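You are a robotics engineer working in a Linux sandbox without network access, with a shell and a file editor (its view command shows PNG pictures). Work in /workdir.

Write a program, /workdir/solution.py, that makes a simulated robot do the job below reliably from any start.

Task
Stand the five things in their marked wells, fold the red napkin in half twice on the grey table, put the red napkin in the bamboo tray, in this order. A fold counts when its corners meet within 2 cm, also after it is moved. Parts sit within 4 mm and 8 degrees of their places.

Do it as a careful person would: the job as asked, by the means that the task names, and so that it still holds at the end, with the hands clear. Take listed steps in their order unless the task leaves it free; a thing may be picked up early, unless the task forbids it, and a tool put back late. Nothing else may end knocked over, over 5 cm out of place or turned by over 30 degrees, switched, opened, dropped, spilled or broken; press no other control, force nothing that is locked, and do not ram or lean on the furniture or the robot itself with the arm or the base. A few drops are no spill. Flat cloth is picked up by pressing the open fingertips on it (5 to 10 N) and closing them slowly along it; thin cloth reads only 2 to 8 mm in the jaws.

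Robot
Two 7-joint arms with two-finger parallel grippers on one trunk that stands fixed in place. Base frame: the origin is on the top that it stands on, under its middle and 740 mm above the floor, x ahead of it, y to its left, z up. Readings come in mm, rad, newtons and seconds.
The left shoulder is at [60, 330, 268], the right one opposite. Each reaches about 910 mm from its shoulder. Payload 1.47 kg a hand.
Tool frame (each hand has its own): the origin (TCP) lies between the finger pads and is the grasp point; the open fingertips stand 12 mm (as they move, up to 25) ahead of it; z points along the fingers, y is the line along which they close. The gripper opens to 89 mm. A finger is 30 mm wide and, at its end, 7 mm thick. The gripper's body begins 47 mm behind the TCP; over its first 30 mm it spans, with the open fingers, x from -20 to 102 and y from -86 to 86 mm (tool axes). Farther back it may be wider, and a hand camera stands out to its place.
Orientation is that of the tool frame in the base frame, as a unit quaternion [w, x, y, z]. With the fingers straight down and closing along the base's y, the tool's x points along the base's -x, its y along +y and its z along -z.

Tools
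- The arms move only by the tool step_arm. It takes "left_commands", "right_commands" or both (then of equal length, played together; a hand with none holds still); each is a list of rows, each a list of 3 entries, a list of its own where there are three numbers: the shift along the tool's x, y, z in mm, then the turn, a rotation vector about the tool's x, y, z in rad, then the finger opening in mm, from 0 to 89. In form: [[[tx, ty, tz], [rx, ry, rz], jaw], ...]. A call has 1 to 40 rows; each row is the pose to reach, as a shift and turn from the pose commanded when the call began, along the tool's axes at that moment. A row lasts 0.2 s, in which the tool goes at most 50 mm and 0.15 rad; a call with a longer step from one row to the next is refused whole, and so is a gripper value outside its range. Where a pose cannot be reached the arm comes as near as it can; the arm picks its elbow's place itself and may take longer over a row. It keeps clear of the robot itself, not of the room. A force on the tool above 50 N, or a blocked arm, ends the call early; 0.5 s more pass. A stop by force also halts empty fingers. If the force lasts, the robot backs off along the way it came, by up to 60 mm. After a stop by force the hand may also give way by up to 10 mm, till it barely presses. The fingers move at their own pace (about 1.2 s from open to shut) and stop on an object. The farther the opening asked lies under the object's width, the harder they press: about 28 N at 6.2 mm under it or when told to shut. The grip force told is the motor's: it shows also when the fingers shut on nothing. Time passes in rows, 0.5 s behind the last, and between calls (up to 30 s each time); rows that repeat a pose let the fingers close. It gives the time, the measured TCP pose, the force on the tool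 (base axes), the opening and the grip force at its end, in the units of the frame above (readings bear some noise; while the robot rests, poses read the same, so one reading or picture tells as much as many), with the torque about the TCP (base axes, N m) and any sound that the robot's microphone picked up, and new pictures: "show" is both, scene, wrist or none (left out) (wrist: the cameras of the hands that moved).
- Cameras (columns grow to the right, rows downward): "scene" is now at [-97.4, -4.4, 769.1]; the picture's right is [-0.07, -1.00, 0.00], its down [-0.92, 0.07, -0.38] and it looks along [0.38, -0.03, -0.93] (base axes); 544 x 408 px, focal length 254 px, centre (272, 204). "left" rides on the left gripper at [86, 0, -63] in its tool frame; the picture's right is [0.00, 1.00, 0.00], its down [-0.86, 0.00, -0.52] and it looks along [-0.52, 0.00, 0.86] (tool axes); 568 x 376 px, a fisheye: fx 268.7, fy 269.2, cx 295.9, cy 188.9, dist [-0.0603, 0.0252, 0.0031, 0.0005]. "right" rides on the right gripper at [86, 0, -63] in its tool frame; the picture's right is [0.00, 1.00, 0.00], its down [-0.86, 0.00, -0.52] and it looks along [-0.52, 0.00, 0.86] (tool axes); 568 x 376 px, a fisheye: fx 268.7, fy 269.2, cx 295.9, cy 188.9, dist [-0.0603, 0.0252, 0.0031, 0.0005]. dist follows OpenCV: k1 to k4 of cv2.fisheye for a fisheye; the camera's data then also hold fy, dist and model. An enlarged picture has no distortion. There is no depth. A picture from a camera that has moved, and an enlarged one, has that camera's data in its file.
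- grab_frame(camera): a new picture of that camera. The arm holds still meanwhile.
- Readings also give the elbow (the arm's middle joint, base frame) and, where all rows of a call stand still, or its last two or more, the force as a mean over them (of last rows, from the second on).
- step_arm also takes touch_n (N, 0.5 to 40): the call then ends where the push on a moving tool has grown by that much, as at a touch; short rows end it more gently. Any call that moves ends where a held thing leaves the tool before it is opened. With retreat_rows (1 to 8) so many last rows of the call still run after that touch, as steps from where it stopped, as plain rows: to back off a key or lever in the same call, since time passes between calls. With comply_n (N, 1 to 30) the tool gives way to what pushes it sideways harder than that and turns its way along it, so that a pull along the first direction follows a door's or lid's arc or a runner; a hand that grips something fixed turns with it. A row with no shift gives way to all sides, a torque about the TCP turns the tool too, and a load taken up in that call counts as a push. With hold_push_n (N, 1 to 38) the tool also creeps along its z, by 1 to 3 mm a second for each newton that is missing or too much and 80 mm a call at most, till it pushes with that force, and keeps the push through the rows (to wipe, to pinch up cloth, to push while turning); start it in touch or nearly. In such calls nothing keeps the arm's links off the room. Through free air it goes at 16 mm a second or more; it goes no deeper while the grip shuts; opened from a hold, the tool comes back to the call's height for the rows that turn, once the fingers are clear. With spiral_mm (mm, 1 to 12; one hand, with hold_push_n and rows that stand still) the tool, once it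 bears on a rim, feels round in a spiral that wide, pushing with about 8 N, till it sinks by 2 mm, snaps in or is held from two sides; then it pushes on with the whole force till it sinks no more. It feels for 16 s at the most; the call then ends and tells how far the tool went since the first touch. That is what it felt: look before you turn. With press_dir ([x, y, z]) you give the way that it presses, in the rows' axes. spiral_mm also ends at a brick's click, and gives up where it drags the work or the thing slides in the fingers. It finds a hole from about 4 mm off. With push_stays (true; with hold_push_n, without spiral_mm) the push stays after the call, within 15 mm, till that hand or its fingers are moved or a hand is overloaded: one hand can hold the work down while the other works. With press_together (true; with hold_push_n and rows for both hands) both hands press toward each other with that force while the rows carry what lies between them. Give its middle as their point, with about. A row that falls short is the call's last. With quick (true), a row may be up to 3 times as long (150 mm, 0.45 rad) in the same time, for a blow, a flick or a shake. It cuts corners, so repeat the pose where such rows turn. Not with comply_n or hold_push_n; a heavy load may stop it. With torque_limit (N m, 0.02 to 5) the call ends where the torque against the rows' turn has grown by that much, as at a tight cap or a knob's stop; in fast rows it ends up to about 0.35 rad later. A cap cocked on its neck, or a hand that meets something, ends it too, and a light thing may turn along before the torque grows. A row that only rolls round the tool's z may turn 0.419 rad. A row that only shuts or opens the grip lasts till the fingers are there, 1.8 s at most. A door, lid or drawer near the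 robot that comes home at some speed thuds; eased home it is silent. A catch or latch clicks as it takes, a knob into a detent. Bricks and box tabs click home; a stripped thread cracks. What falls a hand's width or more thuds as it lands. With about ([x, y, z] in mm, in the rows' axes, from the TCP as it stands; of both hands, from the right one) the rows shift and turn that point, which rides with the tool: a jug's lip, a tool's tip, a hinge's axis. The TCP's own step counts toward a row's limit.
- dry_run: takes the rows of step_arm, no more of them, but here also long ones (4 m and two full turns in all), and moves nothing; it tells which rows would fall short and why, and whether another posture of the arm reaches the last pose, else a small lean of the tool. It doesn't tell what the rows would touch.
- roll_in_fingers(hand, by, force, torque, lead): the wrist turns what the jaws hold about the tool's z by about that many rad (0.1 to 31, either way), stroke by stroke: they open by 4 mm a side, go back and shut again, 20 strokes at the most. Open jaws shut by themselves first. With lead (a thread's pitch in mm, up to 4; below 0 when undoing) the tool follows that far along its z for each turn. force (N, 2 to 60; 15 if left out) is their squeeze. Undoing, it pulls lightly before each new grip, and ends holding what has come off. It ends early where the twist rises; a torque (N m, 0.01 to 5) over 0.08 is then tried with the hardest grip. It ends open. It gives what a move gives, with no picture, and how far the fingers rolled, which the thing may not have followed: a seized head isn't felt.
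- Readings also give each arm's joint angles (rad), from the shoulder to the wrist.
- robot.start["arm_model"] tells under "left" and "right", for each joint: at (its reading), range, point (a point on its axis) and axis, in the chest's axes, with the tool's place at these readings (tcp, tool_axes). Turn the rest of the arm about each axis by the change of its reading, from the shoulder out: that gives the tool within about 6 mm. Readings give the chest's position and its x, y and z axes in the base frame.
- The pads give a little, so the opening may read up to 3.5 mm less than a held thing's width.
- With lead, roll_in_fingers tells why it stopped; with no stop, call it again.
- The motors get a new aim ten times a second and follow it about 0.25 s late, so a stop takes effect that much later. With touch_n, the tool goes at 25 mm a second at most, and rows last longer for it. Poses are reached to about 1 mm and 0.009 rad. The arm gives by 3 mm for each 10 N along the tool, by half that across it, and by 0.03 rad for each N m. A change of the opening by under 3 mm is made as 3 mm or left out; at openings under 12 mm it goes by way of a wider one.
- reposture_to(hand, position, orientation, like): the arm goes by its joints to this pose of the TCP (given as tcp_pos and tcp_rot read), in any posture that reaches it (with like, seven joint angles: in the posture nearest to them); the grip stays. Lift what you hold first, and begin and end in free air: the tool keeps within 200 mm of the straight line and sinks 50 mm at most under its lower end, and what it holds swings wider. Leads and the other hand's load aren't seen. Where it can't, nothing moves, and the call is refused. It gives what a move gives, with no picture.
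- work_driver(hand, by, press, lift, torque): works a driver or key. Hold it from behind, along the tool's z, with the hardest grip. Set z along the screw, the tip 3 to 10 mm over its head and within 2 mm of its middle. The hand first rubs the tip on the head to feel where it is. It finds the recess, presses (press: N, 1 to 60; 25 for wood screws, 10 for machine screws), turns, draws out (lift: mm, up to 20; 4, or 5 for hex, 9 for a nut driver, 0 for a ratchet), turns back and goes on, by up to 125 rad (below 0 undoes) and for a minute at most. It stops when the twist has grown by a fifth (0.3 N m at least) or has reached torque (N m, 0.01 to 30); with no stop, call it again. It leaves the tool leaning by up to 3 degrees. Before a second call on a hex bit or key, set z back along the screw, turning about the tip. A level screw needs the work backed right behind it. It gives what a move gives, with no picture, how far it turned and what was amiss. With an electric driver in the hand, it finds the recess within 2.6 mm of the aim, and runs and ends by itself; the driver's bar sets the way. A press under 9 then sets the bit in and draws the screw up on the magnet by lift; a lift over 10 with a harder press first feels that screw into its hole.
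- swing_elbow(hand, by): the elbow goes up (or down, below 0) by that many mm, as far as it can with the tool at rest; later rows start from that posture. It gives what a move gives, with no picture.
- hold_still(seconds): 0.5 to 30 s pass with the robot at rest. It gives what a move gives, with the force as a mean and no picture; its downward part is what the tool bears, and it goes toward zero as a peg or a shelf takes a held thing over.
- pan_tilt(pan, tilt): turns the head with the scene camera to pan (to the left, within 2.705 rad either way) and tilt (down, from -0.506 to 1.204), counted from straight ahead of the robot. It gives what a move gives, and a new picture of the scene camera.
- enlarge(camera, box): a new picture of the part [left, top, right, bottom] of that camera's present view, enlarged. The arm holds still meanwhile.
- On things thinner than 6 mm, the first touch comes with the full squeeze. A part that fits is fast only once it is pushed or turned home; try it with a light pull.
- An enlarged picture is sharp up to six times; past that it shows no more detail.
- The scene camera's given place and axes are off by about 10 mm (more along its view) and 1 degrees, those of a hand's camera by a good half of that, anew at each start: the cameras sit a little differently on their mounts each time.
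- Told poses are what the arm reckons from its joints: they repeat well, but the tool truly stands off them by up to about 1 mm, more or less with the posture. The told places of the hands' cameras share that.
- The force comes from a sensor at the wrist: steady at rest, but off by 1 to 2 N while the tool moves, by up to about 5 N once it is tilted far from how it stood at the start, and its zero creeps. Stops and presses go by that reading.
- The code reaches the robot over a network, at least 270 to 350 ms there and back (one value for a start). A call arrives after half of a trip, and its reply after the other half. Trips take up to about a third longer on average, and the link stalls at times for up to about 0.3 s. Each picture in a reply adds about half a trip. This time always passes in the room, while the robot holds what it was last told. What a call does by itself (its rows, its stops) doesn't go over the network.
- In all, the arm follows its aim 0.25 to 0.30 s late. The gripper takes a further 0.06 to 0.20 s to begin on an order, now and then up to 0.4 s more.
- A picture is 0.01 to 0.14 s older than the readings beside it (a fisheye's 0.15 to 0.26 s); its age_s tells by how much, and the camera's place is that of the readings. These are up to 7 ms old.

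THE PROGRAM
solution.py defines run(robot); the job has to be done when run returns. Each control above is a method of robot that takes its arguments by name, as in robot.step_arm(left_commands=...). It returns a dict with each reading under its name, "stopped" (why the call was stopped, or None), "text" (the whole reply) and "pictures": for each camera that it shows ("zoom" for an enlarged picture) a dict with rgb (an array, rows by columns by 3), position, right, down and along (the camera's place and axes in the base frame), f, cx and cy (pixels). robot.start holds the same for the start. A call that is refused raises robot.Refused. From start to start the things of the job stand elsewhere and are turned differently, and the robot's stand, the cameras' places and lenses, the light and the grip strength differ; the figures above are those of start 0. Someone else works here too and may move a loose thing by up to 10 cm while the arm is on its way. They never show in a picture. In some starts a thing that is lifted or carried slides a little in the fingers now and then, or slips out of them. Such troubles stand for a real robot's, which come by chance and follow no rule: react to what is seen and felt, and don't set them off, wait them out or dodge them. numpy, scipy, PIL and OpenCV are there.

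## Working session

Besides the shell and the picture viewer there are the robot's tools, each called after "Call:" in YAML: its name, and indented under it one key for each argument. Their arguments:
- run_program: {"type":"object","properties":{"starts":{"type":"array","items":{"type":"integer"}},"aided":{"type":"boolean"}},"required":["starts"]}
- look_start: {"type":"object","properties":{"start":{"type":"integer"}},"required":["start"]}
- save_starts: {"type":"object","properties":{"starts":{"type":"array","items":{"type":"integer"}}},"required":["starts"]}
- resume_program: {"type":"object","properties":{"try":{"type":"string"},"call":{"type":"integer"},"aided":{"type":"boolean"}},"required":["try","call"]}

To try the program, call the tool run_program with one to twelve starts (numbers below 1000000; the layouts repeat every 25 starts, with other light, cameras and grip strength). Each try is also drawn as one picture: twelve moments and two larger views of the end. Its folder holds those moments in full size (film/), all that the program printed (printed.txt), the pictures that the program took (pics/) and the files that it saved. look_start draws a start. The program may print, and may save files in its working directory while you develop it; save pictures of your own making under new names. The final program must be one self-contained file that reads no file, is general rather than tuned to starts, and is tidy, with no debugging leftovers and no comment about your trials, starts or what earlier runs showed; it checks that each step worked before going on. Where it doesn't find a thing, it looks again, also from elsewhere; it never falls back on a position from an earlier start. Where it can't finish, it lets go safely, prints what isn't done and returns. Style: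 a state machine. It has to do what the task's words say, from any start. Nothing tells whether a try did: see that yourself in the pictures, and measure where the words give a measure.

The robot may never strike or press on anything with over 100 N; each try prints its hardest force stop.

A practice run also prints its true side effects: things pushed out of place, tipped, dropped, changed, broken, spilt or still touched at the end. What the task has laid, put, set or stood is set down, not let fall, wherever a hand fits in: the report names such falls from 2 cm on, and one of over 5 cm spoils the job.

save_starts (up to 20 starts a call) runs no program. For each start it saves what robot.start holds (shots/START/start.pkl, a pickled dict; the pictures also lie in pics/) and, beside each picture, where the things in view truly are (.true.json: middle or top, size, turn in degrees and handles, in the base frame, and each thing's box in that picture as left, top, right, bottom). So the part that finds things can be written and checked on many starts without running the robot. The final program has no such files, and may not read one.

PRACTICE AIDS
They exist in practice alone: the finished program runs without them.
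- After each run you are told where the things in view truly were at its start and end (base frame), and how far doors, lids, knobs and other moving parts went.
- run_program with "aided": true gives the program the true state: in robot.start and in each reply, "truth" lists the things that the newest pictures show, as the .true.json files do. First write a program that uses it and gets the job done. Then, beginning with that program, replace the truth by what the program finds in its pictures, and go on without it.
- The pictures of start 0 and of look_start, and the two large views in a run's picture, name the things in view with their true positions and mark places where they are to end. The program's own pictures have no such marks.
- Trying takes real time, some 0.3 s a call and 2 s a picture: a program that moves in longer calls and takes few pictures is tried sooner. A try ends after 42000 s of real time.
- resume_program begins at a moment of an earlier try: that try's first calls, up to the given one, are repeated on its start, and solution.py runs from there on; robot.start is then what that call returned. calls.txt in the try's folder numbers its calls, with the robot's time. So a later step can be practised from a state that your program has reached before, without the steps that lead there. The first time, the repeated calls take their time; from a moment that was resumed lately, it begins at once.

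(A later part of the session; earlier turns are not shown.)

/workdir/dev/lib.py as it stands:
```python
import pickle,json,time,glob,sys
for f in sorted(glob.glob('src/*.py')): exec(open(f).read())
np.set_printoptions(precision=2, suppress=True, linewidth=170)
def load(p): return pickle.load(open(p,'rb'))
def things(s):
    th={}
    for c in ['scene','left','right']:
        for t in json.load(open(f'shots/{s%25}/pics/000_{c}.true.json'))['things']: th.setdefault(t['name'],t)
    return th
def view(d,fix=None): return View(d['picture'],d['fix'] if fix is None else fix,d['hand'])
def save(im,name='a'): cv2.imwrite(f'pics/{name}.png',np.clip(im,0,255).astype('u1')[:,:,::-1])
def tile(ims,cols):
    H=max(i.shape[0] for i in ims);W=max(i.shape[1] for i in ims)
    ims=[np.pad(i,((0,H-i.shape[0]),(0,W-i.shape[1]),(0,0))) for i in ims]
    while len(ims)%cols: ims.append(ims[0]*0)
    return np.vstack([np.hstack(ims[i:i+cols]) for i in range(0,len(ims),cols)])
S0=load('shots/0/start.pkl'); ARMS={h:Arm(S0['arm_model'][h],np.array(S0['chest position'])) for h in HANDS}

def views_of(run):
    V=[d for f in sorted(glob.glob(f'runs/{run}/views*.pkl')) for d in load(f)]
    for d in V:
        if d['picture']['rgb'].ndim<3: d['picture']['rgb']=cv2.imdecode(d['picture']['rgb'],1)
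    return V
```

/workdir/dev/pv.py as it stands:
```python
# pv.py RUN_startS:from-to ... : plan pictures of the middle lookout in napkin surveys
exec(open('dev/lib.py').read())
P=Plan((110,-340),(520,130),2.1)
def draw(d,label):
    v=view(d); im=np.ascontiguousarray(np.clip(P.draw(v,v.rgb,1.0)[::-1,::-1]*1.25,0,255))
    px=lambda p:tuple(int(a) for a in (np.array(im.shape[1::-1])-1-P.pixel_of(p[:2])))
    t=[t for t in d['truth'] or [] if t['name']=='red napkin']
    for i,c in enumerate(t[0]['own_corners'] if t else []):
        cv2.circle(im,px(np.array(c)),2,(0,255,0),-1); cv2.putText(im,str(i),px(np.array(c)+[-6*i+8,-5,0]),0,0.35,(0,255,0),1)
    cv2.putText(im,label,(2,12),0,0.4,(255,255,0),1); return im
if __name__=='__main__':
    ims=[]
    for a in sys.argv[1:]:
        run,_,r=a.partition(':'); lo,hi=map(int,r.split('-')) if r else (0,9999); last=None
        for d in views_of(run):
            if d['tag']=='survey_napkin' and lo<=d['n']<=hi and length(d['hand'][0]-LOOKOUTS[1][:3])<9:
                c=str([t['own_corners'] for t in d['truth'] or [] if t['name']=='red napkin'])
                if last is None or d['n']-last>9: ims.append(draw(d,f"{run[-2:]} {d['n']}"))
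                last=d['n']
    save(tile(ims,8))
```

```bash
cd /workdir && for s in 62 63 64 67 68 69 70; do echo "=== $s spreads $(grep -c 'STATE spread' runs/064_start$s/log.txt)"; tac runs/064_start$s/log.txt | sed '/STATE fold_once/q' | tac | grep -E "Trouble|TRUE|SNAP|STATE (fold|slide|turn|stow|check_tray|stand|lay)|Not done|job is" | cut -c1-150 | sed 's/STATE //; s/ call.*//'; done
```

```text
=== 62 spreads 3
fold_once 581.9
   TRUE [[471, 65, 1], [139, 65, 1], [138, 65, 5], [472, 66, 1]] 0.51 top 14.0 max 334.0
slide_out 674.5
   TRUE [[522, 65, -14], [193, 70, 1], [193, 71, 5], [522, 64, -13]] 0.5 top 12.0 max 330.0
slide_out 714.9
   TRUE [[517, 65, -25], [198, 69, 1], [198, 69, 5], [517, 64, -24]] 0.49 top 11.0 max 320.0
fold_again 753.8
   SNAP before [[515, 61, 27], [198, 69, 1], [198, 69, 5], [519, 60, 29]] max 322.0 [83.6, 84.0]
   SNAP scooped [[517, 61, 28], [201, 73, 1], [203, 73, 4], [521, 59, 37]] max 322.0 [2.4, 2.0]
   SNAP down [[219, 67, 38], [190, 69, 1], [192, 69, 6], [217, 65, 45]] max 52.0 [2.7, 2.0]
   SNAP laid [[193, 72, 5], [190, 69, 1], [191, 70, 2], [183, 68, 9]] max 11.0 [27.5, 27.9]
   TRUE [[193, 72, 5], [190, 69, 1], [191, 70, 2], [183, 68, 9]] 0.27 top 14.0 max 11.0
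turn_round 814.4
   TRUE [[374, -51, 6], [378, -45, 1], [376, -47, 2], [381, -44, 10]] 0.27 top 13.0 max 11.0
slide_out 844.8
   TRUE [[503, -70, 5], [508, -66, 0], [507, -66, 2], [513, -66, 9]] 0.27 top 13.0 max 11.0
slide_out 894.8
   TRUE [[514, -74, 3], [517, -70, -9], [517, -70, -3], [525, -69, 4]] 0.26 top 14.0 max 15.0
stow 937.3
   SNAP before [[506, -73, 22], [510, -69, 19], [509, -70, 20], [510, -69, 30]] max 11.0 [83.6, 84.0]
   SNAP scooped [[512, -72, 21], [513, -68, 21], [513, -69, 22], [517, -69, 29]] max 10.0 [3.1, 4.1]
   SNAP down [[394, 170, 32], [395, 174, 32], [395, 173, 33], [397, 173, 40]] max 9.0 [3.1, 3.1]
   SNAP laid [[411, 169, 12], [417, 173, 6], [418, 174, 7], [420, 174, 15]] max 11.0 [28.6, 28.6]
check_tray 983.3
   TRUE [[411, 169, 12], [417, 173, 6], [418, 174, 7], [420, 174, 15]] 0.27 top 20.0 max 11.0
The job is done.
=== 63 spreads 3
fold_once 509.3
   TRUE [[477, 65, 1], [140, 65, 1], [139, 64, 8], [470, 64, 8]] 0.5 top 13.0 max 338.0
slide_out 567.0
   TRUE [[523, 65, -14], [190, 67, 1], [190, 66, 8], [522, 63, 1]] 0.49 top 8.0 max 334.0
slide_out 607.3
   TRUE [[514, 64, -29], [197, 68, 1], [197, 66, 8], [524, 62, -14]] 0.48 top 8.0 max 328.0
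fold_again 647.4
   SNAP before [[515, 55, 29], [197, 68, 1], [197, 66, 8], [509, 54, 43]] max 319.0 [83.6, 84.0]
   SNAP scooped [[515, 60, 26], [201, 70, 1], [202, 70, 8], [520, 57, 36]] max 321.0 [2.4, 2.0]
   SNAP down [[214, 66, 35], [195, 69, 1], [197, 68, 9], [211, 62, 44]] max 46.0 [2.7, 2.0]
   SNAP laid [[189, 69, 8], [196, 70, 1], [197, 69, 5], [180, 66, 1]] max 18.0 [28.6, 27.9]
   TRUE [[189, 69, 8], [196, 70, 1], [197, 69, 5], [180, 66, 1]] 0.27 top 21.0 max 18.0
turn_round 707.4
   TRUE [[358, -68, 7], [353, -70, 1], [352, -70, 5], [367, -63, 1]] 0.27 top 21.0 max 17.0
slide_out 736.0
   TRUE [[505, -72, 4], [499, -71, 1], [498, -71, 2], [513, -68, -6]] 0.27 top 21.0 max 17.0
slide_out 783.3
   TRUE [[516, -73, 2], [510, -74, 0], [509, -73, 1], [522, -70, -8]] 0.27 top 21.0 max 16.0
stow 822.4
   SNAP before [[509, -72, 21], [510, -73, 0], [509, -72, 6], [516, -69, 26]] max 27.0 [84.3, 84.0]
   SNAP scooped [[513, -71, 24], [514, -73, 0], [513, -72, 2], [517, -67, 29]] max 30.0 [3.1, 2.0]
   SNAP down [[513, -71, 24], [514, -73, 0], [513, -72, 2], [517, -67, 29]] max 30.0 [3.1, 2.0]
   SNAP laid [[523, -73, -2], [513, -73, -6], [514, -72, -1], [525, -70, -15]] max 18.0 [27.9, 27.5]
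   TRUE [[523, -73, -2], [513, -73, -6], [514, -72, -1], [525, -70, -15]] 0.26 top 21.0 max 18.0
stow 876.2
   SNAP before [[499, -64, 43], [508, -72, 16], [507, -71, 18], [512, -61, 21]] max 30.0 [84.0, 83.6]
   SNAP scooped [[514, -63, 36], [513, -71, 13], [512, -70, 16], [518, -61, 21]] max 24.0 [3.7, 12.9]
   SNAP down [[514, -63, 36], [513, -71, 13], [512, -70, 16], [518, -61, 21]] max 24.0 [3.7, 12.9]
   SNAP laid [[529, -71, -14], [517, -71, -12], [519, -70, -8], [525, -66, -26]] max 19.0 [27.5, 27.5]
   TRUE [[529, -71, -14], [517, -71, -12], [519, -70, -8], [525, -66, -26]] 0.26 top 19.0 max 19.0
slide_out 930.3
   TRUE [[524, -76, -3], [512, -75, -3], [512, -75, -1], [524, -70, -16]] 0.26 top 18.0 max 20.0
stow 971.5
   SNAP before [[510, -71, 35], [511, -75, 1], [501, -75, 15], [519, -68, 30]] max 34.0 [84.0, 84.0]
   SNAP scooped [[516, -73, 30], [514, -76, 0], [507, -75, 12], [519, -68, 34]] max 35.0 [2.4, 2.4]
   SNAP down [[516, -73, 30], [514, -76, 0], [507, -75, 12], [519, -68, 34]] max 35.0 [2.4, 2.4]
   SNAP laid [[527, -75, -6], [513, -76, -4], [513, -76, -1], [526, -69, -17]] max 22.0 [27.9, 27.9]
   TRUE [[527, -75, -6], [513, -76, -4], [513, -76, -1], [526, -69, -17]] 0.26 top 18.0 max 22.0
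stow 1025.1
   SNAP before [[509, -67, 42], [507, -74, 15], [506, -75, 18], [511, -58, 20]] max 28.0 [83.6, 84.0]
   SNAP scooped [[519, -69, 35], [510, -74, 15], [510, -73, 17], [514, -60, 24]] max 22.0 [2.4, 4.4]
   SNAP down [[519, -69, 35], [510, -74, 15], [510, -73, 17], [514, -60, 24]] max 22.0 [2.4, 4.4]
   SNAP laid [[531, -72, -14], [517, -74, -8], [518, -74, -6], [522, -67, -22]] max 18.0 [27.5, 28.6]
Trouble: the napkin's layers are not in the fingers
   TRUE [[531, -72, -14], [517, -74, -8], [518, -74, -6], [522, -67, -22]] 0.26 top 18.0 max 18.0
stow 1087.7
   SNAP before [[520, -66, 41], [511, -71, 21], [510, -71, 24], [511, -65, 20]] max 23.0 [84.0, 84.0]
   SNAP scooped [[525, -64, 43], [514, -70, 23], [514, -62, 26], [511, -59, 20]] max 27.0 [2.0, 4.1]
   SNAP down [[525, -64, 43], [514, -70, 23], [514, -62, 26], [511, -59, 20]] max 27.0 [2.0, 4.1]
   SNAP laid [[534, -72, -23], [521, -73, -17], [524, -67, -13], [516, -67, -27]] max 19.0 [27.5, 28.6]
Trouble: the napkin's layers are not in the fingers
   TRUE [[534, -72, -23], [521, -73, -17], [524, -67, -13], [516, -67, -27]] 0.25 top 17.0 max 19.0
slide_out 1148.5
   TRUE [[524, -78, -6], [511, -77, -2], [512, -72, 0], [510, -70, -16]] 0.26 top 16.0 max 19.0
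stow 1191.4
   SNAP before [[504, -66, 46], [511, -77, 1], [506, -70, 8], [508, -65, 23]] max 47.0 [84.0, 83.6]
   SNAP scooped [[519, -67, 34], [514, -75, 0], [511, -70, 5], [517, -65, 29]] max 35.0 [2.7, 2.4]
   SNAP down [[519, -67, 34], [514, -75, 0], [511, -70, 5], [517, -65, 29]] max 35.0 [2.7, 2.4]
   SNAP laid [[526, -73, -15], [513, -75, -4], [512, -71, -2], [512, -68, -20]] max 19.0 [28.6, 27.9]
Trouble: the napkin's layers are not in the fingers
   TRUE [[526, -73, -15], [513, -75, -4], [512, -71, -2], [512, -68, -20]] 0.26 top 16.0 max 19.0
stow 1253.0
   SNAP before [[516, -68, 41], [506, -75, 14], [503, -71, 17], [508, -69, 19]] max 30.0 [83.3, 83.6]
   SNAP scooped [[523, -68, 40], [510, -74, 14], [510, -70, 16], [512, -68, 19]] max 30.0 [3.1, 3.7]
   SNAP down [[400, 172, 51], [394, 167, 23], [394, 172, 25], [395, 173, 28]] max 29.0 [3.1, 3.7]
   SNAP laid [[426, 168, 20], [406, 166, 6], [405, 171, 10], [417, 169, 6]] max 24.0 [27.9, 27.9]
check_tray 1300.5
   TRUE [[426, 168, 20], [406, 166, 6], [405, 171, 10], [417, 169, 6]] 0.27 top 22.0 max 24.0
The job is done.
=== 64 spreads 3
fold_once 496.4
   TRUE [[463, 14, 2], [446, -9, 1], [133, 7, 1], [143, 12, 11]] 0.51 top 19.0 max 330.0
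slide_out 565.6
   TRUE [[518, 31, -11], [504, 12, 0], [191, 32, 1], [203, 37, 12]] 0.5 top 19.0 max 327.0
fold_again 606.5
   SNAP before [[514, 29, 28], [503, 13, 6], [191, 32, 1], [203, 37, 12]] max 324.0 [84.0, 84.0]
   SNAP scooped [[517, 29, 32], [504, 14, 8], [192, 31, 1], [204, 36, 12]] max 326.0 [3.2, 2.0]
   SNAP down [[210, 35, 39], [216, 22, 13], [184, 32, 2], [196, 37, 13]] max 45.0 [2.9, 2.0]
   SNAP laid [[187, 37, 19], [213, 27, 13], [184, 33, 1], [195, 40, 10]] max 32.0 [28.3, 27.6]
   TRUE [[187, 37, 19], [213, 27, 13], [184, 33, 1], [195, 40, 10]] 0.27 top 21.0 max 32.0
turn_round 662.8
   TRUE [[349, -102, 19], [322, -95, 13], [352, -97, 1], [342, -105, 11]] 0.26 top 21.0 max 32.0
slide_out 690.2
   TRUE [[524, -114, 9], [493, -103, 13], [521, -107, -5], [514, -118, 4]] 0.26 top 21.0 max 34.0
slide_out 736.3
   TRUE [[527, -114, 6], [497, -103, 13], [524, -107, -7], [517, -118, 3]] 0.26 top 21.0 max 34.0
stow 774.1
   SNAP before [[510, -112, 33], [488, -103, 17], [514, -105, 23], [507, -116, 22]] max 29.0 [84.4, 84.0]
   SNAP scooped [[517, -111, 31], [499, -100, 8], [515, -103, 24], [513, -115, 21]] max 31.0 [4.0, 4.0]
   SNAP down [[399, 123, 42], [386, 134, 15], [398, 131, 35], [396, 119, 31]] max 32.0 [4.0, 3.6]
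   SNAP laid [[420, 122, 15], [389, 133, 19], [418, 129, 6], [413, 118, 9]] max 33.0 [27.9, 28.3]
check_tray 817.6
   TRUE [[420, 122, 15], [389, 133, 19], [418, 129, 6], [413, 118, 9]] 0.25 top 29.0 max 33.0
The job is done.
=== 67 spreads 2
fold_once 461.0
   TRUE [[473, 66, 1], [463, 64, 1], [134, 59, 1], [140, 58, 6]] 0.5 top 18.0 max 339.0
slide_out 515.7
   TRUE [[524, 66, -12], [513, 64, -11], [189, 74, 1], [195, 73, 6]] 0.5 top 18.0 max 335.0
slide_out 558.0
   TRUE [[524, 66, -22], [515, 64, -17], [196, 72, 1], [202, 72, 6]] 0.49 top 18.0 max 329.0
fold_again 596.6
   SNAP before [[522, 62, 34], [514, 59, 25], [196, 72, 1], [202, 72, 6]] max 328.0 [84.5, 83.8]
   SNAP scooped [[522, 60, 37], [515, 56, 26], [198, 73, 1], [204, 72, 6]] max 326.0 [1.9, 1.9]
   SNAP down [[218, 64, 45], [221, 61, 33], [192, 71, 1], [197, 69, 8]] max 52.0 [1.9, 1.9]
   SNAP laid [[185, 68, 13], [199, 67, 8], [190, 72, 1], [196, 72, 9]] max 15.0 [28.2, 28.2]
   TRUE [[185, 68, 13], [199, 67, 8], [190, 72, 1], [196, 72, 9]] 0.27 top 17.0 max 15.0
turn_round 657.0
   TRUE [[377, -53, 12], [364, -57, 7], [374, -57, 1], [369, -61, 9]] 0.27 top 17.0 max 14.0
slide_out 686.2
   TRUE [[516, -71, 9], [502, -70, 6], [511, -73, 1], [506, -75, 7]] 0.27 top 14.0 max 14.0
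slide_out 734.1
   TRUE [[526, -72, 6], [512, -71, 7], [518, -73, -8], [516, -74, 6]] 0.27 top 14.0 max 16.0
stow 774.5
   SNAP before [[510, -70, 32], [504, -69, 21], [509, -72, 20], [504, -75, 21]] max 13.0 [83.8, 83.5]
   SNAP scooped [[518, -70, 28], [510, -69, 18], [512, -71, 19], [511, -75, 18]] max 13.0 [3.2, 3.8]
   SNAP down [[399, 172, 36], [394, 174, 27], [396, 171, 29], [395, 167, 26]] max 12.0 [3.2, 3.5]
   SNAP laid [[418, 171, 14], [405, 172, 11], [413, 170, 6], [411, 167, 12]] max 13.0 [28.2, 27.5]
check_tray 819.5
   TRUE [[418, 171, 14], [405, 172, 11], [413, 170, 6], [411, 167, 12]] 0.27 top 19.0 max 13.0
The job is done.
=== 68 spreads 2
fold_once 413.5
   TRUE [[477, 68, 2], [474, 63, 1], [138, 64, 1], [145, 69, 2]] 0.49 top 15.0 max 339.0
slide_out 474.0
   TRUE [[522, 68, -13], [519, 63, -13], [188, 61, 1], [195, 65, 2]] 0.51 top 14.0 max 334.0
fold_again 514.8
   SNAP before [[509, 64, 32], [512, 59, 25], [188, 61, 1], [195, 65, 2]] max 325.0 [84.5, 84.0]
   SNAP scooped [[517, 64, 31], [515, 59, 25], [191, 61, 1], [198, 66, 2]] max 327.0 [2.4, 2.4]
   SNAP down [[209, 59, 37], [211, 54, 31], [188, 62, 1], [193, 66, 1]] max 42.0 [1.9, 2.4]
   SNAP laid [[183, 62, 1], [191, 60, 3], [188, 62, 1], [192, 66, 1]] max 10.0 [28.4, 28.1]
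   TRUE [[183, 62, 1], [191, 60, 3], [188, 62, 1], [192, 66, 1]] 0.27 top 13.0 max 10.0
turn_round 572.4
   TRUE [[367, -84, 1], [359, -83, 3], [363, -84, 1], [360, -89, 1]] 0.27 top 13.0 max 9.0
slide_out 599.9
   TRUE [[525, -86, -5], [518, -84, 2], [518, -85, -10], [515, -88, -8]] 0.26 top 13.0 max 12.0
stow 646.3
   SNAP before [[512, -84, 30], [508, -82, 25], [511, -83, 21], [510, -87, 20]] max 11.0 [83.7, 84.0]
   SNAP scooped [[517, -84, 27], [513, -82, 22], [513, -83, 20], [512, -87, 18]] max 11.0 [3.2, 4.3]
   SNAP down [[398, 168, 38], [396, 170, 33], [396, 169, 30], [396, 166, 28]] max 10.0 [3.2, 3.5]
   SNAP laid [[420, 168, 7], [412, 170, 10], [415, 168, 6], [414, 166, 6]] max 9.0 [28.1, 27.5]
check_tray 690.7
   TRUE [[420, 168, 7], [412, 170, 10], [415, 168, 6], [414, 166, 6]] 0.26 top 19.0 max 9.0
The job is done.
=== 69 spreads 3
fold_once 519.0
   TRUE [[473, 64, 8], [138, 63, 1], [143, 64, 1], [444, 58, 2]] 0.5 top 19.0 max 335.0
slide_out 588.8
   TRUE [[520, 64, -16], [191, 76, 1], [196, 76, 1], [505, 50, 0]] 0.5 top 9.0 max 330.0
slide_out 629.1
   TRUE [[505, 62, -32], [198, 75, 1], [202, 76, 1], [505, 53, -8]] 0.49 top 9.0 max 309.0
fold_again 667.6
   SNAP before [[509, 59, 15], [197, 75, 1], [202, 76, 1], [499, 45, 27]] max 313.0 [83.6, 83.6]
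   SNAP scooped [[507, 56, 10], [204, 79, 1], [209, 80, 1], [511, 43, 20]] max 310.0 [3.2, 2.0]
   SNAP down [[234, 71, 16], [199, 78, 1], [204, 79, 1], [232, 58, 25]] max 45.0 [2.7, 2.0]
   SNAP laid [[216, 71, 24], [199, 78, 1], [202, 79, 1], [217, 62, 7]] max 29.0 [28.4, 28.4]
   TRUE [[216, 71, 24], [199, 78, 1], [202, 79, 1], [217, 62, 7]] 0.24 top 24.0 max 29.0
turn_round 725.2
   TRUE [[361, -65, 22], [380, -66, 1], [378, -67, 2], [358, -54, 9]] 0.26 top 22.0 max 28.0
slide_out 754.1
   TRUE [[518, -65, 15], [519, -70, -18], [518, -69, -15], [516, -57, 11]] 0.25 top 15.0 max 33.0
stow 799.4
   SNAP before [[491, -63, 30], [516, -68, 25], [515, -68, 26], [496, -55, 26]] max 26.0 [84.0, 84.0]
   SNAP scooped [[512, -64, 22], [517, -69, 26], [516, -68, 26], [508, -54, 15]] max 21.0 [3.2, 3.6]
   SNAP down [[392, 176, 31], [396, 171, 37], [395, 172, 36], [390, 187, 24]] max 21.0 [3.2, 3.6]
   SNAP laid [[405, 177, 23], [420, 171, 6], [419, 173, 7], [402, 186, 17]] max 26.0 [27.5, 28.1]
check_tray 842.9
   TRUE [[405, 177, 23], [420, 171, 6], [419, 173, 7], [402, 186, 17]] 0.27 top 23.0 max 26.0
The job is done.
=== 70 spreads 3
fold_once 509.2
   TRUE [[133, 59, 1], [138, 65, 2], [474, 65, 2], [464, 65, 1]] 0.5 top 16.0 max 341.0
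slide_out 571.1
   TRUE [[189, 64, 1], [195, 70, 2], [523, 64, -17], [516, 64, -12]] 0.5 top 16.0 max 334.0
fold_again 612.0
   SNAP before [[189, 64, 1], [195, 70, 2], [519, 62, 30], [512, 62, 21]] max 331.0 [83.5, 84.0]
   SNAP scooped [[194, 66, 1], [201, 72, 2], [520, 60, 36], [514, 61, 25]] max 328.0 [1.9, 1.9]
   SNAP down [[191, 66, 1], [195, 70, 2], [215, 65, 42], [218, 66, 31]] max 48.0 [1.9, 1.9]
   SNAP laid [[191, 66, 1], [195, 69, 2], [187, 69, 5], [201, 70, 5]] max 14.0 [28.1, 28.1]
   TRUE [[191, 66, 1], [195, 69, 2], [187, 69, 5], [201, 70, 5]] 0.26 top 14.0 max 14.0
turn_round 669.9
   TRUE [[376, -61, 1], [373, -66, 2], [380, -63, 5], [366, -70, 4]] 0.27 top 14.0 max 16.0
slide_out 698.7
   TRUE [[515, -69, 0], [511, -72, 2], [517, -72, 6], [503, -75, 4]] 0.27 top 14.0 max 14.0
slide_out 746.7
   TRUE [[521, -69, -9], [520, -72, 0], [527, -72, 3], [513, -75, 4]] 0.27 top 14.0 max 16.0
stow 786.6
   SNAP before [[511, -68, 24], [509, -71, 23], [509, -69, 34], [503, -74, 23]] max 13.0 [84.5, 84.0]
   SNAP scooped [[514, -68, 25], [513, -70, 23], [518, -70, 32], [510, -73, 21]] max 14.0 [3.1, 3.6]
   SNAP down [[396, 173, 33], [395, 170, 31], [397, 169, 39], [393, 168, 28]] max 12.0 [3.1, 3.1]
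   SNAP laid [[419, 173, 6], [418, 171, 7], [423, 170, 10], [409, 166, 9]] max 15.0 [27.6, 28.1]
check_tray 831.4
   TRUE [[419, 173, 6], [418, 171, 7], [423, 170, 10], [409, 166, 9]] 0.27 top 20.0 max 15.0
The job is done.
```

```bash
cd /workdir && cat dev/vw.py dev/zj.py dev/pv3.py; cat dev/log.py | head -70
```

```text
"""vw.py RUN[:tagfilter] ... : tiles saved views"""
import sys
exec(open('dev/lib.py').read())
ims=[]; cols=4; W=320
for a in sys.argv[1:]:
    if a.startswith("w="): W=int(a[2:])
for a in sys.argv[1:]:
    if a.startswith('cols='): cols=int(a[5:]); continue
    if a.startswith('w='): W=int(a[2:]); continue
    run,*f=a.split(':')
    for d in views_of(run):
        if f and not any(x==d['tag'] or x==str(d['n']) for x in f): continue
        im=np.ascontiguousarray(d['picture']['rgb']).astype('u1'); im=cv2.resize(im,(W,int(im.shape[0]*W/im.shape[1])),interpolation=cv2.INTER_AREA)
        im=(255*(im/255.)**0.7).astype('u1')
        cv2.putText(im,f"{run.replace('_start',' s')} {d['n']} {d['tag']}",(3,12),0,0.4,(255,255,0),1); ims.append(im)
save(tile(ims,cols))
# zj.py RUN_startS:n ... : crops of the jaw pictures, turned so that the table is level
exec(open('dev/lib.py').read())
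ims=[]
for a in sys.argv[1:]:
    run,*f=a.split(':')
    for d in views_of(run):
        if 'hand' in d or not any(x==d['tag'] or x==str(d['n']) for x in f): continue
        p=d['picture']; pos=np.array(p['position']); side=1 if np.array(p['along'])[1]<0 else -1
        y=pos[1]-side*(86-16)
        xs=np.arange(440,560,0.3); zs=np.arange(60,-30,-0.3); X,Z=np.meshgrid(xs,zs)
        Q=np.stack([X,X*0+y,Z],-1)-pos; c=Q@np.array([p['right'],p['down'],p['along']]).T
        uv=(c[...,:2]/c[...,2:]*p['f']+[p['cx'],p['cy']]).astype('f4')
        im=cv2.remap(p['rgb'],uv,None,1); im=np.ascontiguousarray((255*(im/255.)**0.6).astype('u1'))
        px=lambda x,z:(int((x-440)/0.3),int((60-z)/0.3))
        cv2.line(im,px(440,0),px(500.6,0),(0,255,0),1); cv2.line(im,px(500.6,0),px(500.6,-20),(0,255,0),1)
        cv2.putText(im,f"{run[-2:]} {d['n']} {'l' if side>0 else 'r'} {d['tag']}",(3,12),0,0.45,(255,255,0),1); ims.append(im)
save(tile(ims,4))
# pv3.py RUN [starts]: one row per start, one picture per napkin survey, with the pinches that followed
import sys,re,os,glob
args=sys.argv[1:]; sys.argv=sys.argv[:1]
exec(open('dev/pv.py').read().split("if __name__")[0].replace('Plan((110,-340),(520,130),2.1)','Plan((100,-340),(520,160),float(os.environ.get("CELL",1.9)))'))
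rows=[]; N=int(os.environ.get('N',6))
for d in sorted(glob.glob(f'runs/{args[0]}_*'),key=lambda d:int(d.split('start')[1])):
    s=d.split('start')[1]
    if args[1:] and s not in args[1:]: continue
    pin=[]; n=0
    for l in open(d+'/log.txt'):
        m=re.match(r'STATE \w+ [\d.]+ call (\d+)',l)
        if m: n=int(m[1])
        if l.startswith('   pinch '): pin.append((n,eval(l[l.index('{'):])))
    ims=[]; last=None
    for v in views_of(os.path.basename(d)):
        if v['tag']=='survey_napkin' and length(v['hand'][0]-LOOKOUTS[1][:3])<9:
            if last is None or v['n']-last>9:
                im=draw(v,f"{s} {v['n']}"); px=lambda p:tuple(int(a) for a in (np.array(im.shape[1::-1])-1-P.pixel_of(p[:2])))
                for n,ps in pin:
                    if 0<=n-v['n']<7:
                        for h,p in ps.items():
                            c=np.array(p[0]); u=22*unit(p[1]+PI/2); cv2.line(im,px(c-u),px(c+u),(0,255,255) if h=='left' else (255,255,255),2)
                ims.append(im)
            last=v['n']
    ims=ims[int(os.environ.get('FROM',0)):][:N]
    if ims: rows+=ims+[ims[0]*0]*(N-len(ims))
save(tile(rows,int(os.environ.get('COLS',N))))
import sys, pickle, time, traceback
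np.set_printoptions(precision=2, suppress=True, linewidth=170)
class Logged:
    """dev wrapper: logs calls"""
    def __init__(s, robot):
        s.r = robot; s.start = robot.start; s.Refused = robot.Refused; s.n = 0; s.f = open('calls.log', 'w'); s.truth = robot.start.get('truth'); s.t0=time.time()
        if len(s.start.get('pictures', {})) < 3:
            s.start = dict(s.start); s.start['pictures'] = dict(pickle.load(open('/workdir/shots/0/start.pkl', 'rb'))['pictures'], **s.start.get('pictures', {}))
    nap = None
    def __getattr__(s, name):
        def call(**kw):
            r = getattr(s.r, name)(**kw); s.n += 1
            if r.get('truth'): s.truth = r['truth']
            o = {k: (len(v) if k.endswith('commands') else v) for k, v in kw.items() if k not in ('like', 'orientation')}
            line = f"{s.n} {name} {o} real {time.time()-s.t0:.0f}"
            if 'right_tcp_pos' in r:
                hs = [h for h in HANDS if h + '_commands' in kw or kw.get('hand') == h]
                line += f" t={r['clock']} " + ' '.join(f"|{h[0]} {r[h+'_tcp_pos']} F{r[h+'_force']} gap {r[h+'_finger_gap']} gf {r[h+'_grip_force']}" for h in hs) + f" {r['stopped']}"
            keys = ('clock','left_','right_','chest','head','left joints','right joints','left elbow','right elbow')
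            if name not in ('enlarge','grab_frame'):
                for l in r['text'].split('\n'):
                    if l and not l.startswith(keys) and 'every row is in reach' not in l: line += '\n      > ' + l[:330]
            print(line, file=s.f, flush=True)
            return r
        return call
    def true(s, name):
        for t in s.truth or []:
            if t['name'] == name: return t
def keep(name, obj):
    pickle.dump(obj, open(name + '.pkl', 'wb'))
VIEWS = []
_look = Rig.look
def look_logged(self, camera, around=None):
    v = _look(self, camera, around)
    VIEWS.append(dict(picture=dict(v.picture, rgb=cv2.imencode('.png', np.asarray(v.picture['rgb'], np.uint8))[1]), hand=v.hand, fix=self.fix[camera].copy(), camera=camera, truth=self.robot.truth, n=self.robot.n, tag=getattr(self, 'tag', '')))
    return v
Rig.look = look_logged
def dev_run(main):
    def run(robot):
        sys.stdout = open('log.txt', 'w', buffering=1)
        try: main(Logged(robot))
        except Exception: traceback.print_exc(file=sys.stdout)
        for i in range(0, len(VIEWS), 70): keep('views' + (str(i // 70) if i else ''), VIEWS[i:i + 70])
    return run
```

```bash
cd /workdir && N=12 CELL=3.0 python3 dev/pv3.py 064 && python3 -c "
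import cv2; print(cv2.imread('/workdir/pics/a.png').shape)"
```

```text
(1680, 2004, 3)
```

View /workdir/pics/a.png

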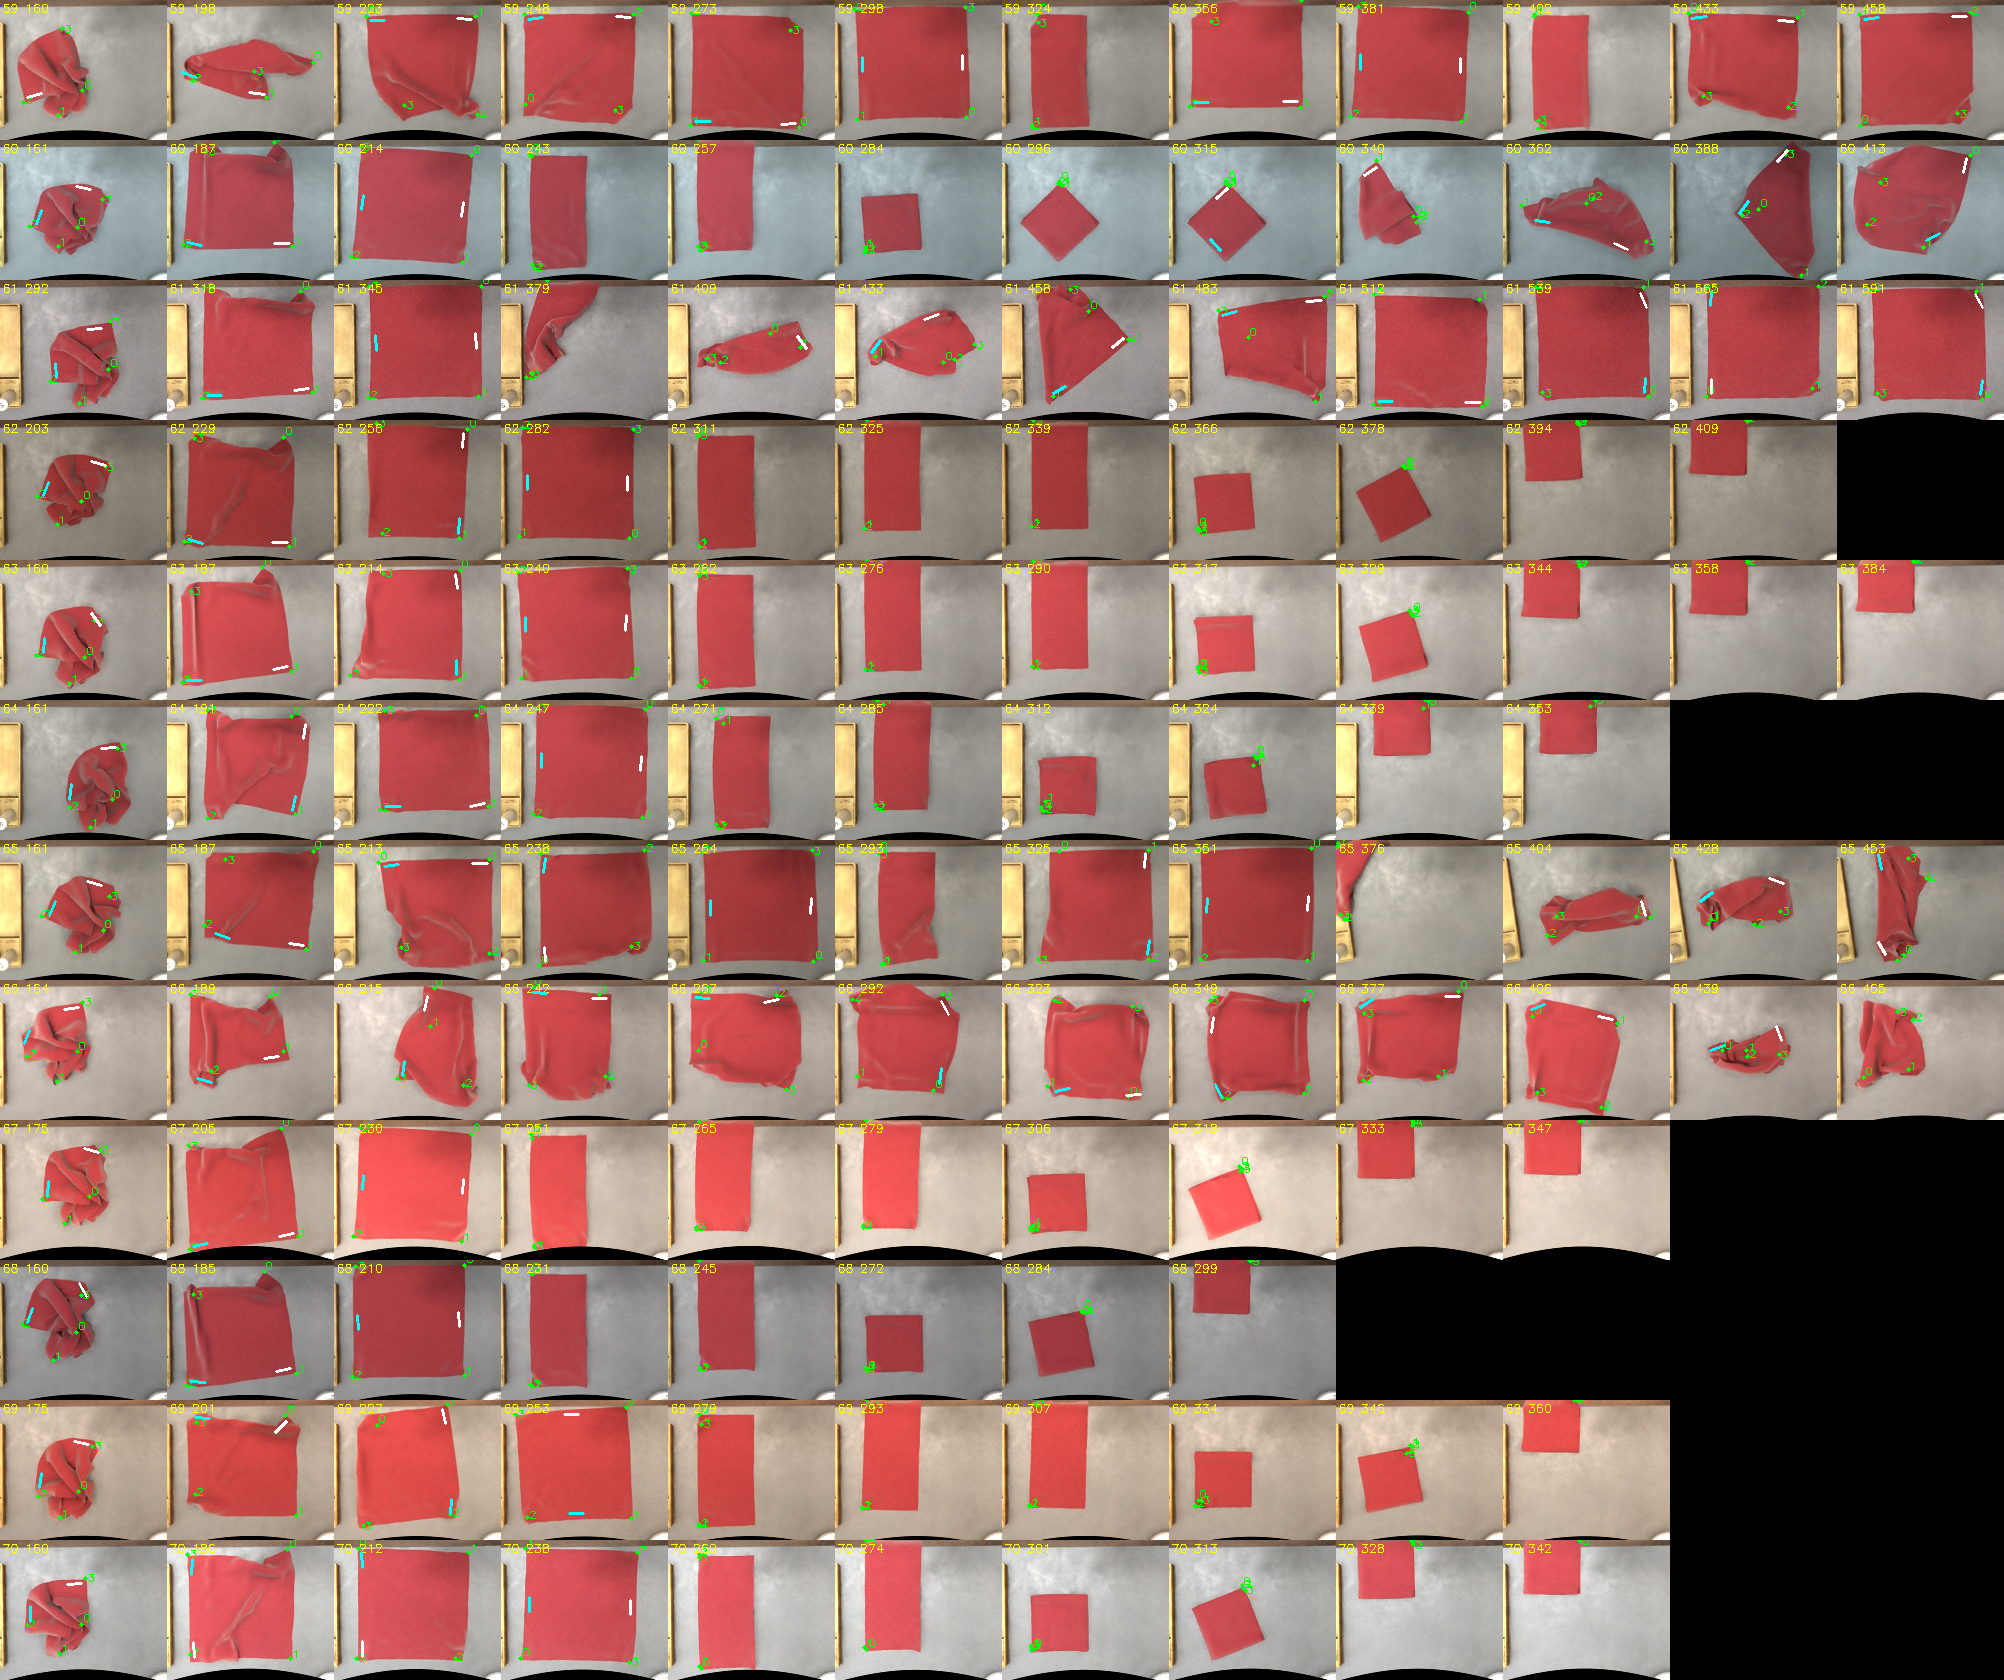

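```bash
cd /workdir && p(){ awk -v a=$2 -v b=$3 '{ if ($1+0>0 && $1 ~ /^[0-9]+$/) n=$1; if (n>=a && n<=b) print }' runs/064_start$1/calls.log | sed -E "s/'(left|right)_commands'/\1/g; s/ real [0-9]+//" | cut -c1-330; }; p 61 357 377; echo; p 65 277 292; echo; p 65 360 375
```

```text
357 step_arm {left: 3} t=687.3 |l [199.1, -27.0, 213.2] F[0.5, -0.1, 0.3] gap 43.5 gf 0.1 None
358 reposture_to {'hand': 'left', 'position': [363.1757714952221, 640.1317549534826, 263.38453694934026]} t=689.8 |l [361.5, 641.3, 263.6] F[0.1, 0.2, -0.1] gap 43.5 gf 0.1 None
359 step_arm {right: 12} t=693.1 |r [335.8, -266.5, 173.7] F[-0.6, 0.2, -0.1] gap 43.9 gf 0.1 None
360 step_arm {left: 14} t=697.5 |l [328.9, 33.2, 174.3] F[0.7, -0.1, 0.6] gap 43.5 gf 0.1 None
361 dry_run {left: 14, right: 14}
      > left hand would fall short: row 13, 14 (row 13: the arm would meet the other arm; short by 41.0 mm and 0.087 rad; another posture of the arm reaches the last pose)
362 reposture_to {'hand': 'left', 'position': [363.1757714952221, 640.1317549534826, 263.38453694934026]} t=700.4 |l [362.6, 641.9, 263.7] F[0.2, 0.0, 0.2] gap 43.5 gf 0.2 None
363 reposture_to {'hand': 'right', 'position': [335.7477910487616, -266.6932235246133, 173.45421775981202]} t=705.0 |r [335.7, -266.7, 173.9] F[-0.5, 0.4, -0.2] gap 43.9 gf 0.0 None
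364 step_arm {left: 14} t=708.6 |l [328.3, 31.9, 173.7] F[0.3, -0.5, 0.6] gap 43.2 gf 0.1 None
365 dry_run {left: 14, right: 14}
366 hold_still {'seconds': 0.5} t=710.3  None
367 grab_frame {'camera': 'right'}
368 step_arm {left: 5, right: 5} t=712.8 |l [328.2, 33.3, 33.3] F[0.6, 0.1, 0.7] gap 43.5 gf 0.0 |r [334.8, -267.4, 33.6] F[-0.4, 0.3, -0.2] gap 43.5 gf 0.0 None
369 step_arm {left: 21, right: 21, 'hold_push_n': 6.0} t=719.3 |l [329.6, 32.1, 25.7] F[-0.4, -0.4, 6.8] gap 2.0 gf 27.9 |r [335.7, -266.7, 25.9] F[-0.3, 0.0, 4.2] gap 2.0 gf 27.8 None
370 step_arm {left: 1, right: 1} t=721.2 |l [327.9, 31.2, 36.5] F[0.3, 0.0, 0.6] gap 2.0 gf 28.4 |r [334.3, -266.5, 36.8] F[-0.6, 0.3, -0.2] gap 2.0 gf 28.0 None
371 step_arm {left: 23, right: 23} t=726.7 |l [160.8, 58.4, 191.7] F[0.5, 0.4, 0.6] gap 2.0 gf 27.9 |r [455.5, 60.2, 190.9] F[-0.2, 0.2, -0.3] gap 2.0 gf 29.0 None
372 step_arm {left: 14, right: 14} t=730.5 |l [159.9, -139.1, 34.9] F[1.1, 0.2, 0.7] gap 2.0 gf 28.0 |r [455.0, -139.7, 34.5] F[-0.5, 0.4, -0.2] gap 2.0 gf 28.1 None
373 step_arm {left: 1, right: 1} t=732.2 |l [159.8, -139.1, 35.1] F[1.1, 0.2, 0.9] gap 25.8 gf 0.1 |r [455.0, -139.6, 34.3] F[-0.6, 0.3, -0.1] gap 25.8 gf 0.0 None
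374 step_arm {left: 9, right: 9} t=733.3 |l [160.6, -141.3, 35.9] F[0.8, -0.3, 0.5] gap 25.8 gf 0.1 |r [455.2, -166.0, 46.3] F[-0.4, 0.3, 0.0] gap 25.8 gf 0.1 None
      > left hand out of reach, approached as far as the arm can: row 1 (row 1: the arm would meet the other arm; short by 26.0 mm and 0.0 rad)
375 reposture_to {'hand': 'left', 'position': [363.1757714952221, 640.1317549534826, 263.38453694934026]} t=738.6 |l [362.9, 640.4, 263.7] F[-0.1, 0.1, 0.2] gap 25.8 gf 0.1 None
376 reposture_to {'hand': 'right', 'position': [451.9964948016764, -80.00641846047466, 321.9937819492336]} t=742.0 |r [452.0, -80.0, 322.3] F[-0.3, 0.4, -0.2] gap 25.8 gf 0.1 None
377 step_arm {right: 1} t=744.1 |r [452.1, -80.0, 322.0] F[-0.4, 0.4, -0.2] gap 88.7 gf 0.0 None

277 reposture_to {'hand': 'right', 'position': [322.1958144955632, -270.3741107630795, 173.31904182660878]} t=593.0 |r [322.3, -270.5, 174.1] F[0.0, -0.5, -0.5] gap 44.4 gf 0.0 None
278 reposture_to {'hand': 'left', 'position': [312.5019508246067, 31.02062177211701, 173.40078973154795]} t=596.4 |l [312.9, 31.8, 173.6] F[0.9, -0.1, -0.1] gap 43.7 gf 0.2 None
279 dry_run {left: 14, right: 14}
280 hold_still {'seconds': 0.5} t=598.0  None
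281 grab_frame {'camera': 'right'}
282 step_arm {left: 5, right: 5} t=600.6 |l [313.2, 32.0, 33.4] F[1.0, -0.1, 0.5] gap 43.7 gf 0.1 |r [318.7, -271.2, 33.4] F[-0.4, -0.4, -0.1] gap 44.4 gf 0.0 None
283 step_arm {left: 21, right: 21, 'hold_push_n': 6.0} t=612.7 |l [315.1, 29.9, 26.2] F[1.9, -0.1, 5.9] gap 1.9 gf 14.8 |r [320.4, -270.7, 25.8] F[-0.5, -1.1, 5.5] gap 1.9 gf 15.3 None
284 step_arm {left: 1, right: 1} t=613.9 |l [313.1, 31.0, 37.0] F[1.0, -0.1, 0.2] gap 1.9 gf 14.9 |r [319.4, -270.9, 37.3] F[-0.2, -0.4, -0.2] gap 1.9 gf 15.1 None
285 step_arm {left: 23, right: 23} t=619.4 |l [160.3, 58.5, 191.5] F[1.0, 0.0, 0.1] gap 1.9 gf 14.5 |r [456.5, 60.1, 191.9] F[-0.3, -0.2, -0.2] gap 1.9 gf 15.5 None
286 step_arm {left: 14, right: 14} t=623.2 |l [159.6, -139.4, 34.0] F[0.5, 0.1, 0.2] gap 1.9 gf 14.9 |r [456.7, -141.0, 34.6] F[-1.2, 1.1, -0.3] gap 1.9 gf 15.2 None
287 step_arm {left: 1, right: 1} t=625.7 |l [158.2, -140.1, 34.4] F[0.5, 0.0, 0.2] gap 25.9 gf 0.0 |r [456.6, -140.8, 34.5] F[-1.2, 1.1, -0.3] gap 25.9 gf 0.0 None
288 step_arm {left: 9, right: 9} t=626.7 |l [158.4, -139.9, 34.3] F[0.5, -0.1, 0.2] gap 25.9 gf 0.0 |r [455.9, -166.1, 46.7] F[-1.5, 0.8, -0.7] gap 25.9 gf 0.1 None
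      > left hand out of reach, approached as far as the arm can: row 1 (row 1: the arm would meet the other arm; short by 29.0 mm and 0.0 rad)
289 reposture_to {'hand': 'left', 'position': [363.2399864817449, 640.0978191745021, 263.5993480462947]} t=631.9 |l [362.9, 640.0, 263.5] F[1.1, -0.3, 0.3] gap 25.9 gf 0.1 None
290 step_arm {right: 20} t=636.8 |r [453.5, -92.2, 286.5] F[0.1, -0.4, -0.8] gap 88.8 gf 0.1 None
291 step_arm {right: 3} t=638.3 |r [453.7, -81.2, 322.4] F[0.4, -0.6, -1.0] gap 88.8 gf 0.0 None
292 hold_still {'seconds': 0.5} t=639.7  None

360 reposture_to {'hand': 'right', 'position': [327.64777012623347, -258.4861766605007, 173.40847683029864]} t=798.9 |r [327.2, -258.8, 173.0] F[0.1, -0.4, -0.1] gap 43.7 gf 0.2 None
361 reposture_to {'hand': 'left', 'position': [320.4890667073829, 44.025418696875136, 173.41017570130043]} t=802.2 |l [321.5, 44.5, 173.7] F[0.8, -0.4, 0.0] gap 43.9 gf 0.0 None
362 dry_run {left: 14, right: 14}
363 hold_still {'seconds': 0.5} t=803.9  None
364 grab_frame {'camera': 'right'}
365 step_arm {left: 5, right: 5} t=806.4 |l [321.0, 44.0, 33.5] F[1.1, -0.6, 0.1] gap 43.9 gf 0.0 |r [325.6, -258.4, 33.6] F[-0.4, -0.2, 0.0] gap 43.7 gf 0.0 None
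366 step_arm {left: 21, right: 21, 'hold_push_n': 6.0} t=819.9 |l [322.6, 43.8, 26.2] F[0.2, -0.4, 6.1] gap 1.9 gf 28.1 |r [327.0, -258.7, 25.7] F[-2.0, 0.7, 10.1] gap 1.9 gf 27.4 None
367 step_arm {left: 1, right: 1} t=821.8 |l [320.7, 43.6, 36.7] F[0.7, -0.3, -0.1] gap 1.9 gf 28.2 |r [325.3, -258.9, 37.3] F[-0.1, -0.2, -0.2] gap 1.9 gf 28.6 None
368 step_arm {left: 23, right: 23} t=827.2 |l [158.6, 58.4, 191.4] F[0.7, -0.1, -0.1] gap 1.9 gf 28.1 |r [457.3, 59.7, 193.6] F[-0.2, -0.2, -0.1] gap 1.9 gf 27.6 None
369 step_arm {left: 14, right: 14} t=830.9 |l [158.1, -140.0, 34.7] F[0.3, -0.6, 0.5] gap 1.9 gf 27.9 |r [457.0, -140.5, 36.1] F[-1.2, 1.2, -0.6] gap 1.9 gf 27.8 None
370 step_arm {left: 1, right: 1} t=832.6 |l [158.4, -139.9, 34.3] F[0.2, -0.3, 0.1] gap 25.9 gf 0.0 |r [456.7, -140.3, 36.4] F[-1.3, 1.0, -0.4] gap 25.9 gf 0.0 None
371 step_arm {left: 9, right: 9} t=833.7 |l [158.2, -140.9, 35.5] F[0.2, -0.3, 0.2] gap 25.9 gf 0.0 |r [456.5, -166.9, 48.4] F[-0.8, 1.0, -0.5] gap 25.9 gf 0.0 None
      > left hand out of reach, approached as far as the arm can: row 1 (row 1: the arm would meet the other arm; short by 27.0 mm and 0.0 rad)
372 reposture_to {'hand': 'left', 'position': [363.2399864817449, 640.0978191745021, 263.5993480462947]} t=838.9 |l [362.9, 640.2, 263.3] F[0.7, -0.3, -0.1] gap 25.9 gf 0.0 None
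373 reposture_to {'hand': 'right', 'position': [451.996681485182, -80.00626006681892, 321.9940142472069]} t=842.4 |r [451.7, -79.9, 321.6] F[0.4, -0.7, -0.8] gap 25.9 gf 0.1 None
374 step_arm {right: 1} t=844.2 |r [451.9, -80.0, 321.6] F[0.3, -0.6, -0.9] gap 88.8 gf 0.1 None
375 hold_still {'seconds': 0.5} t=845.6  None
```

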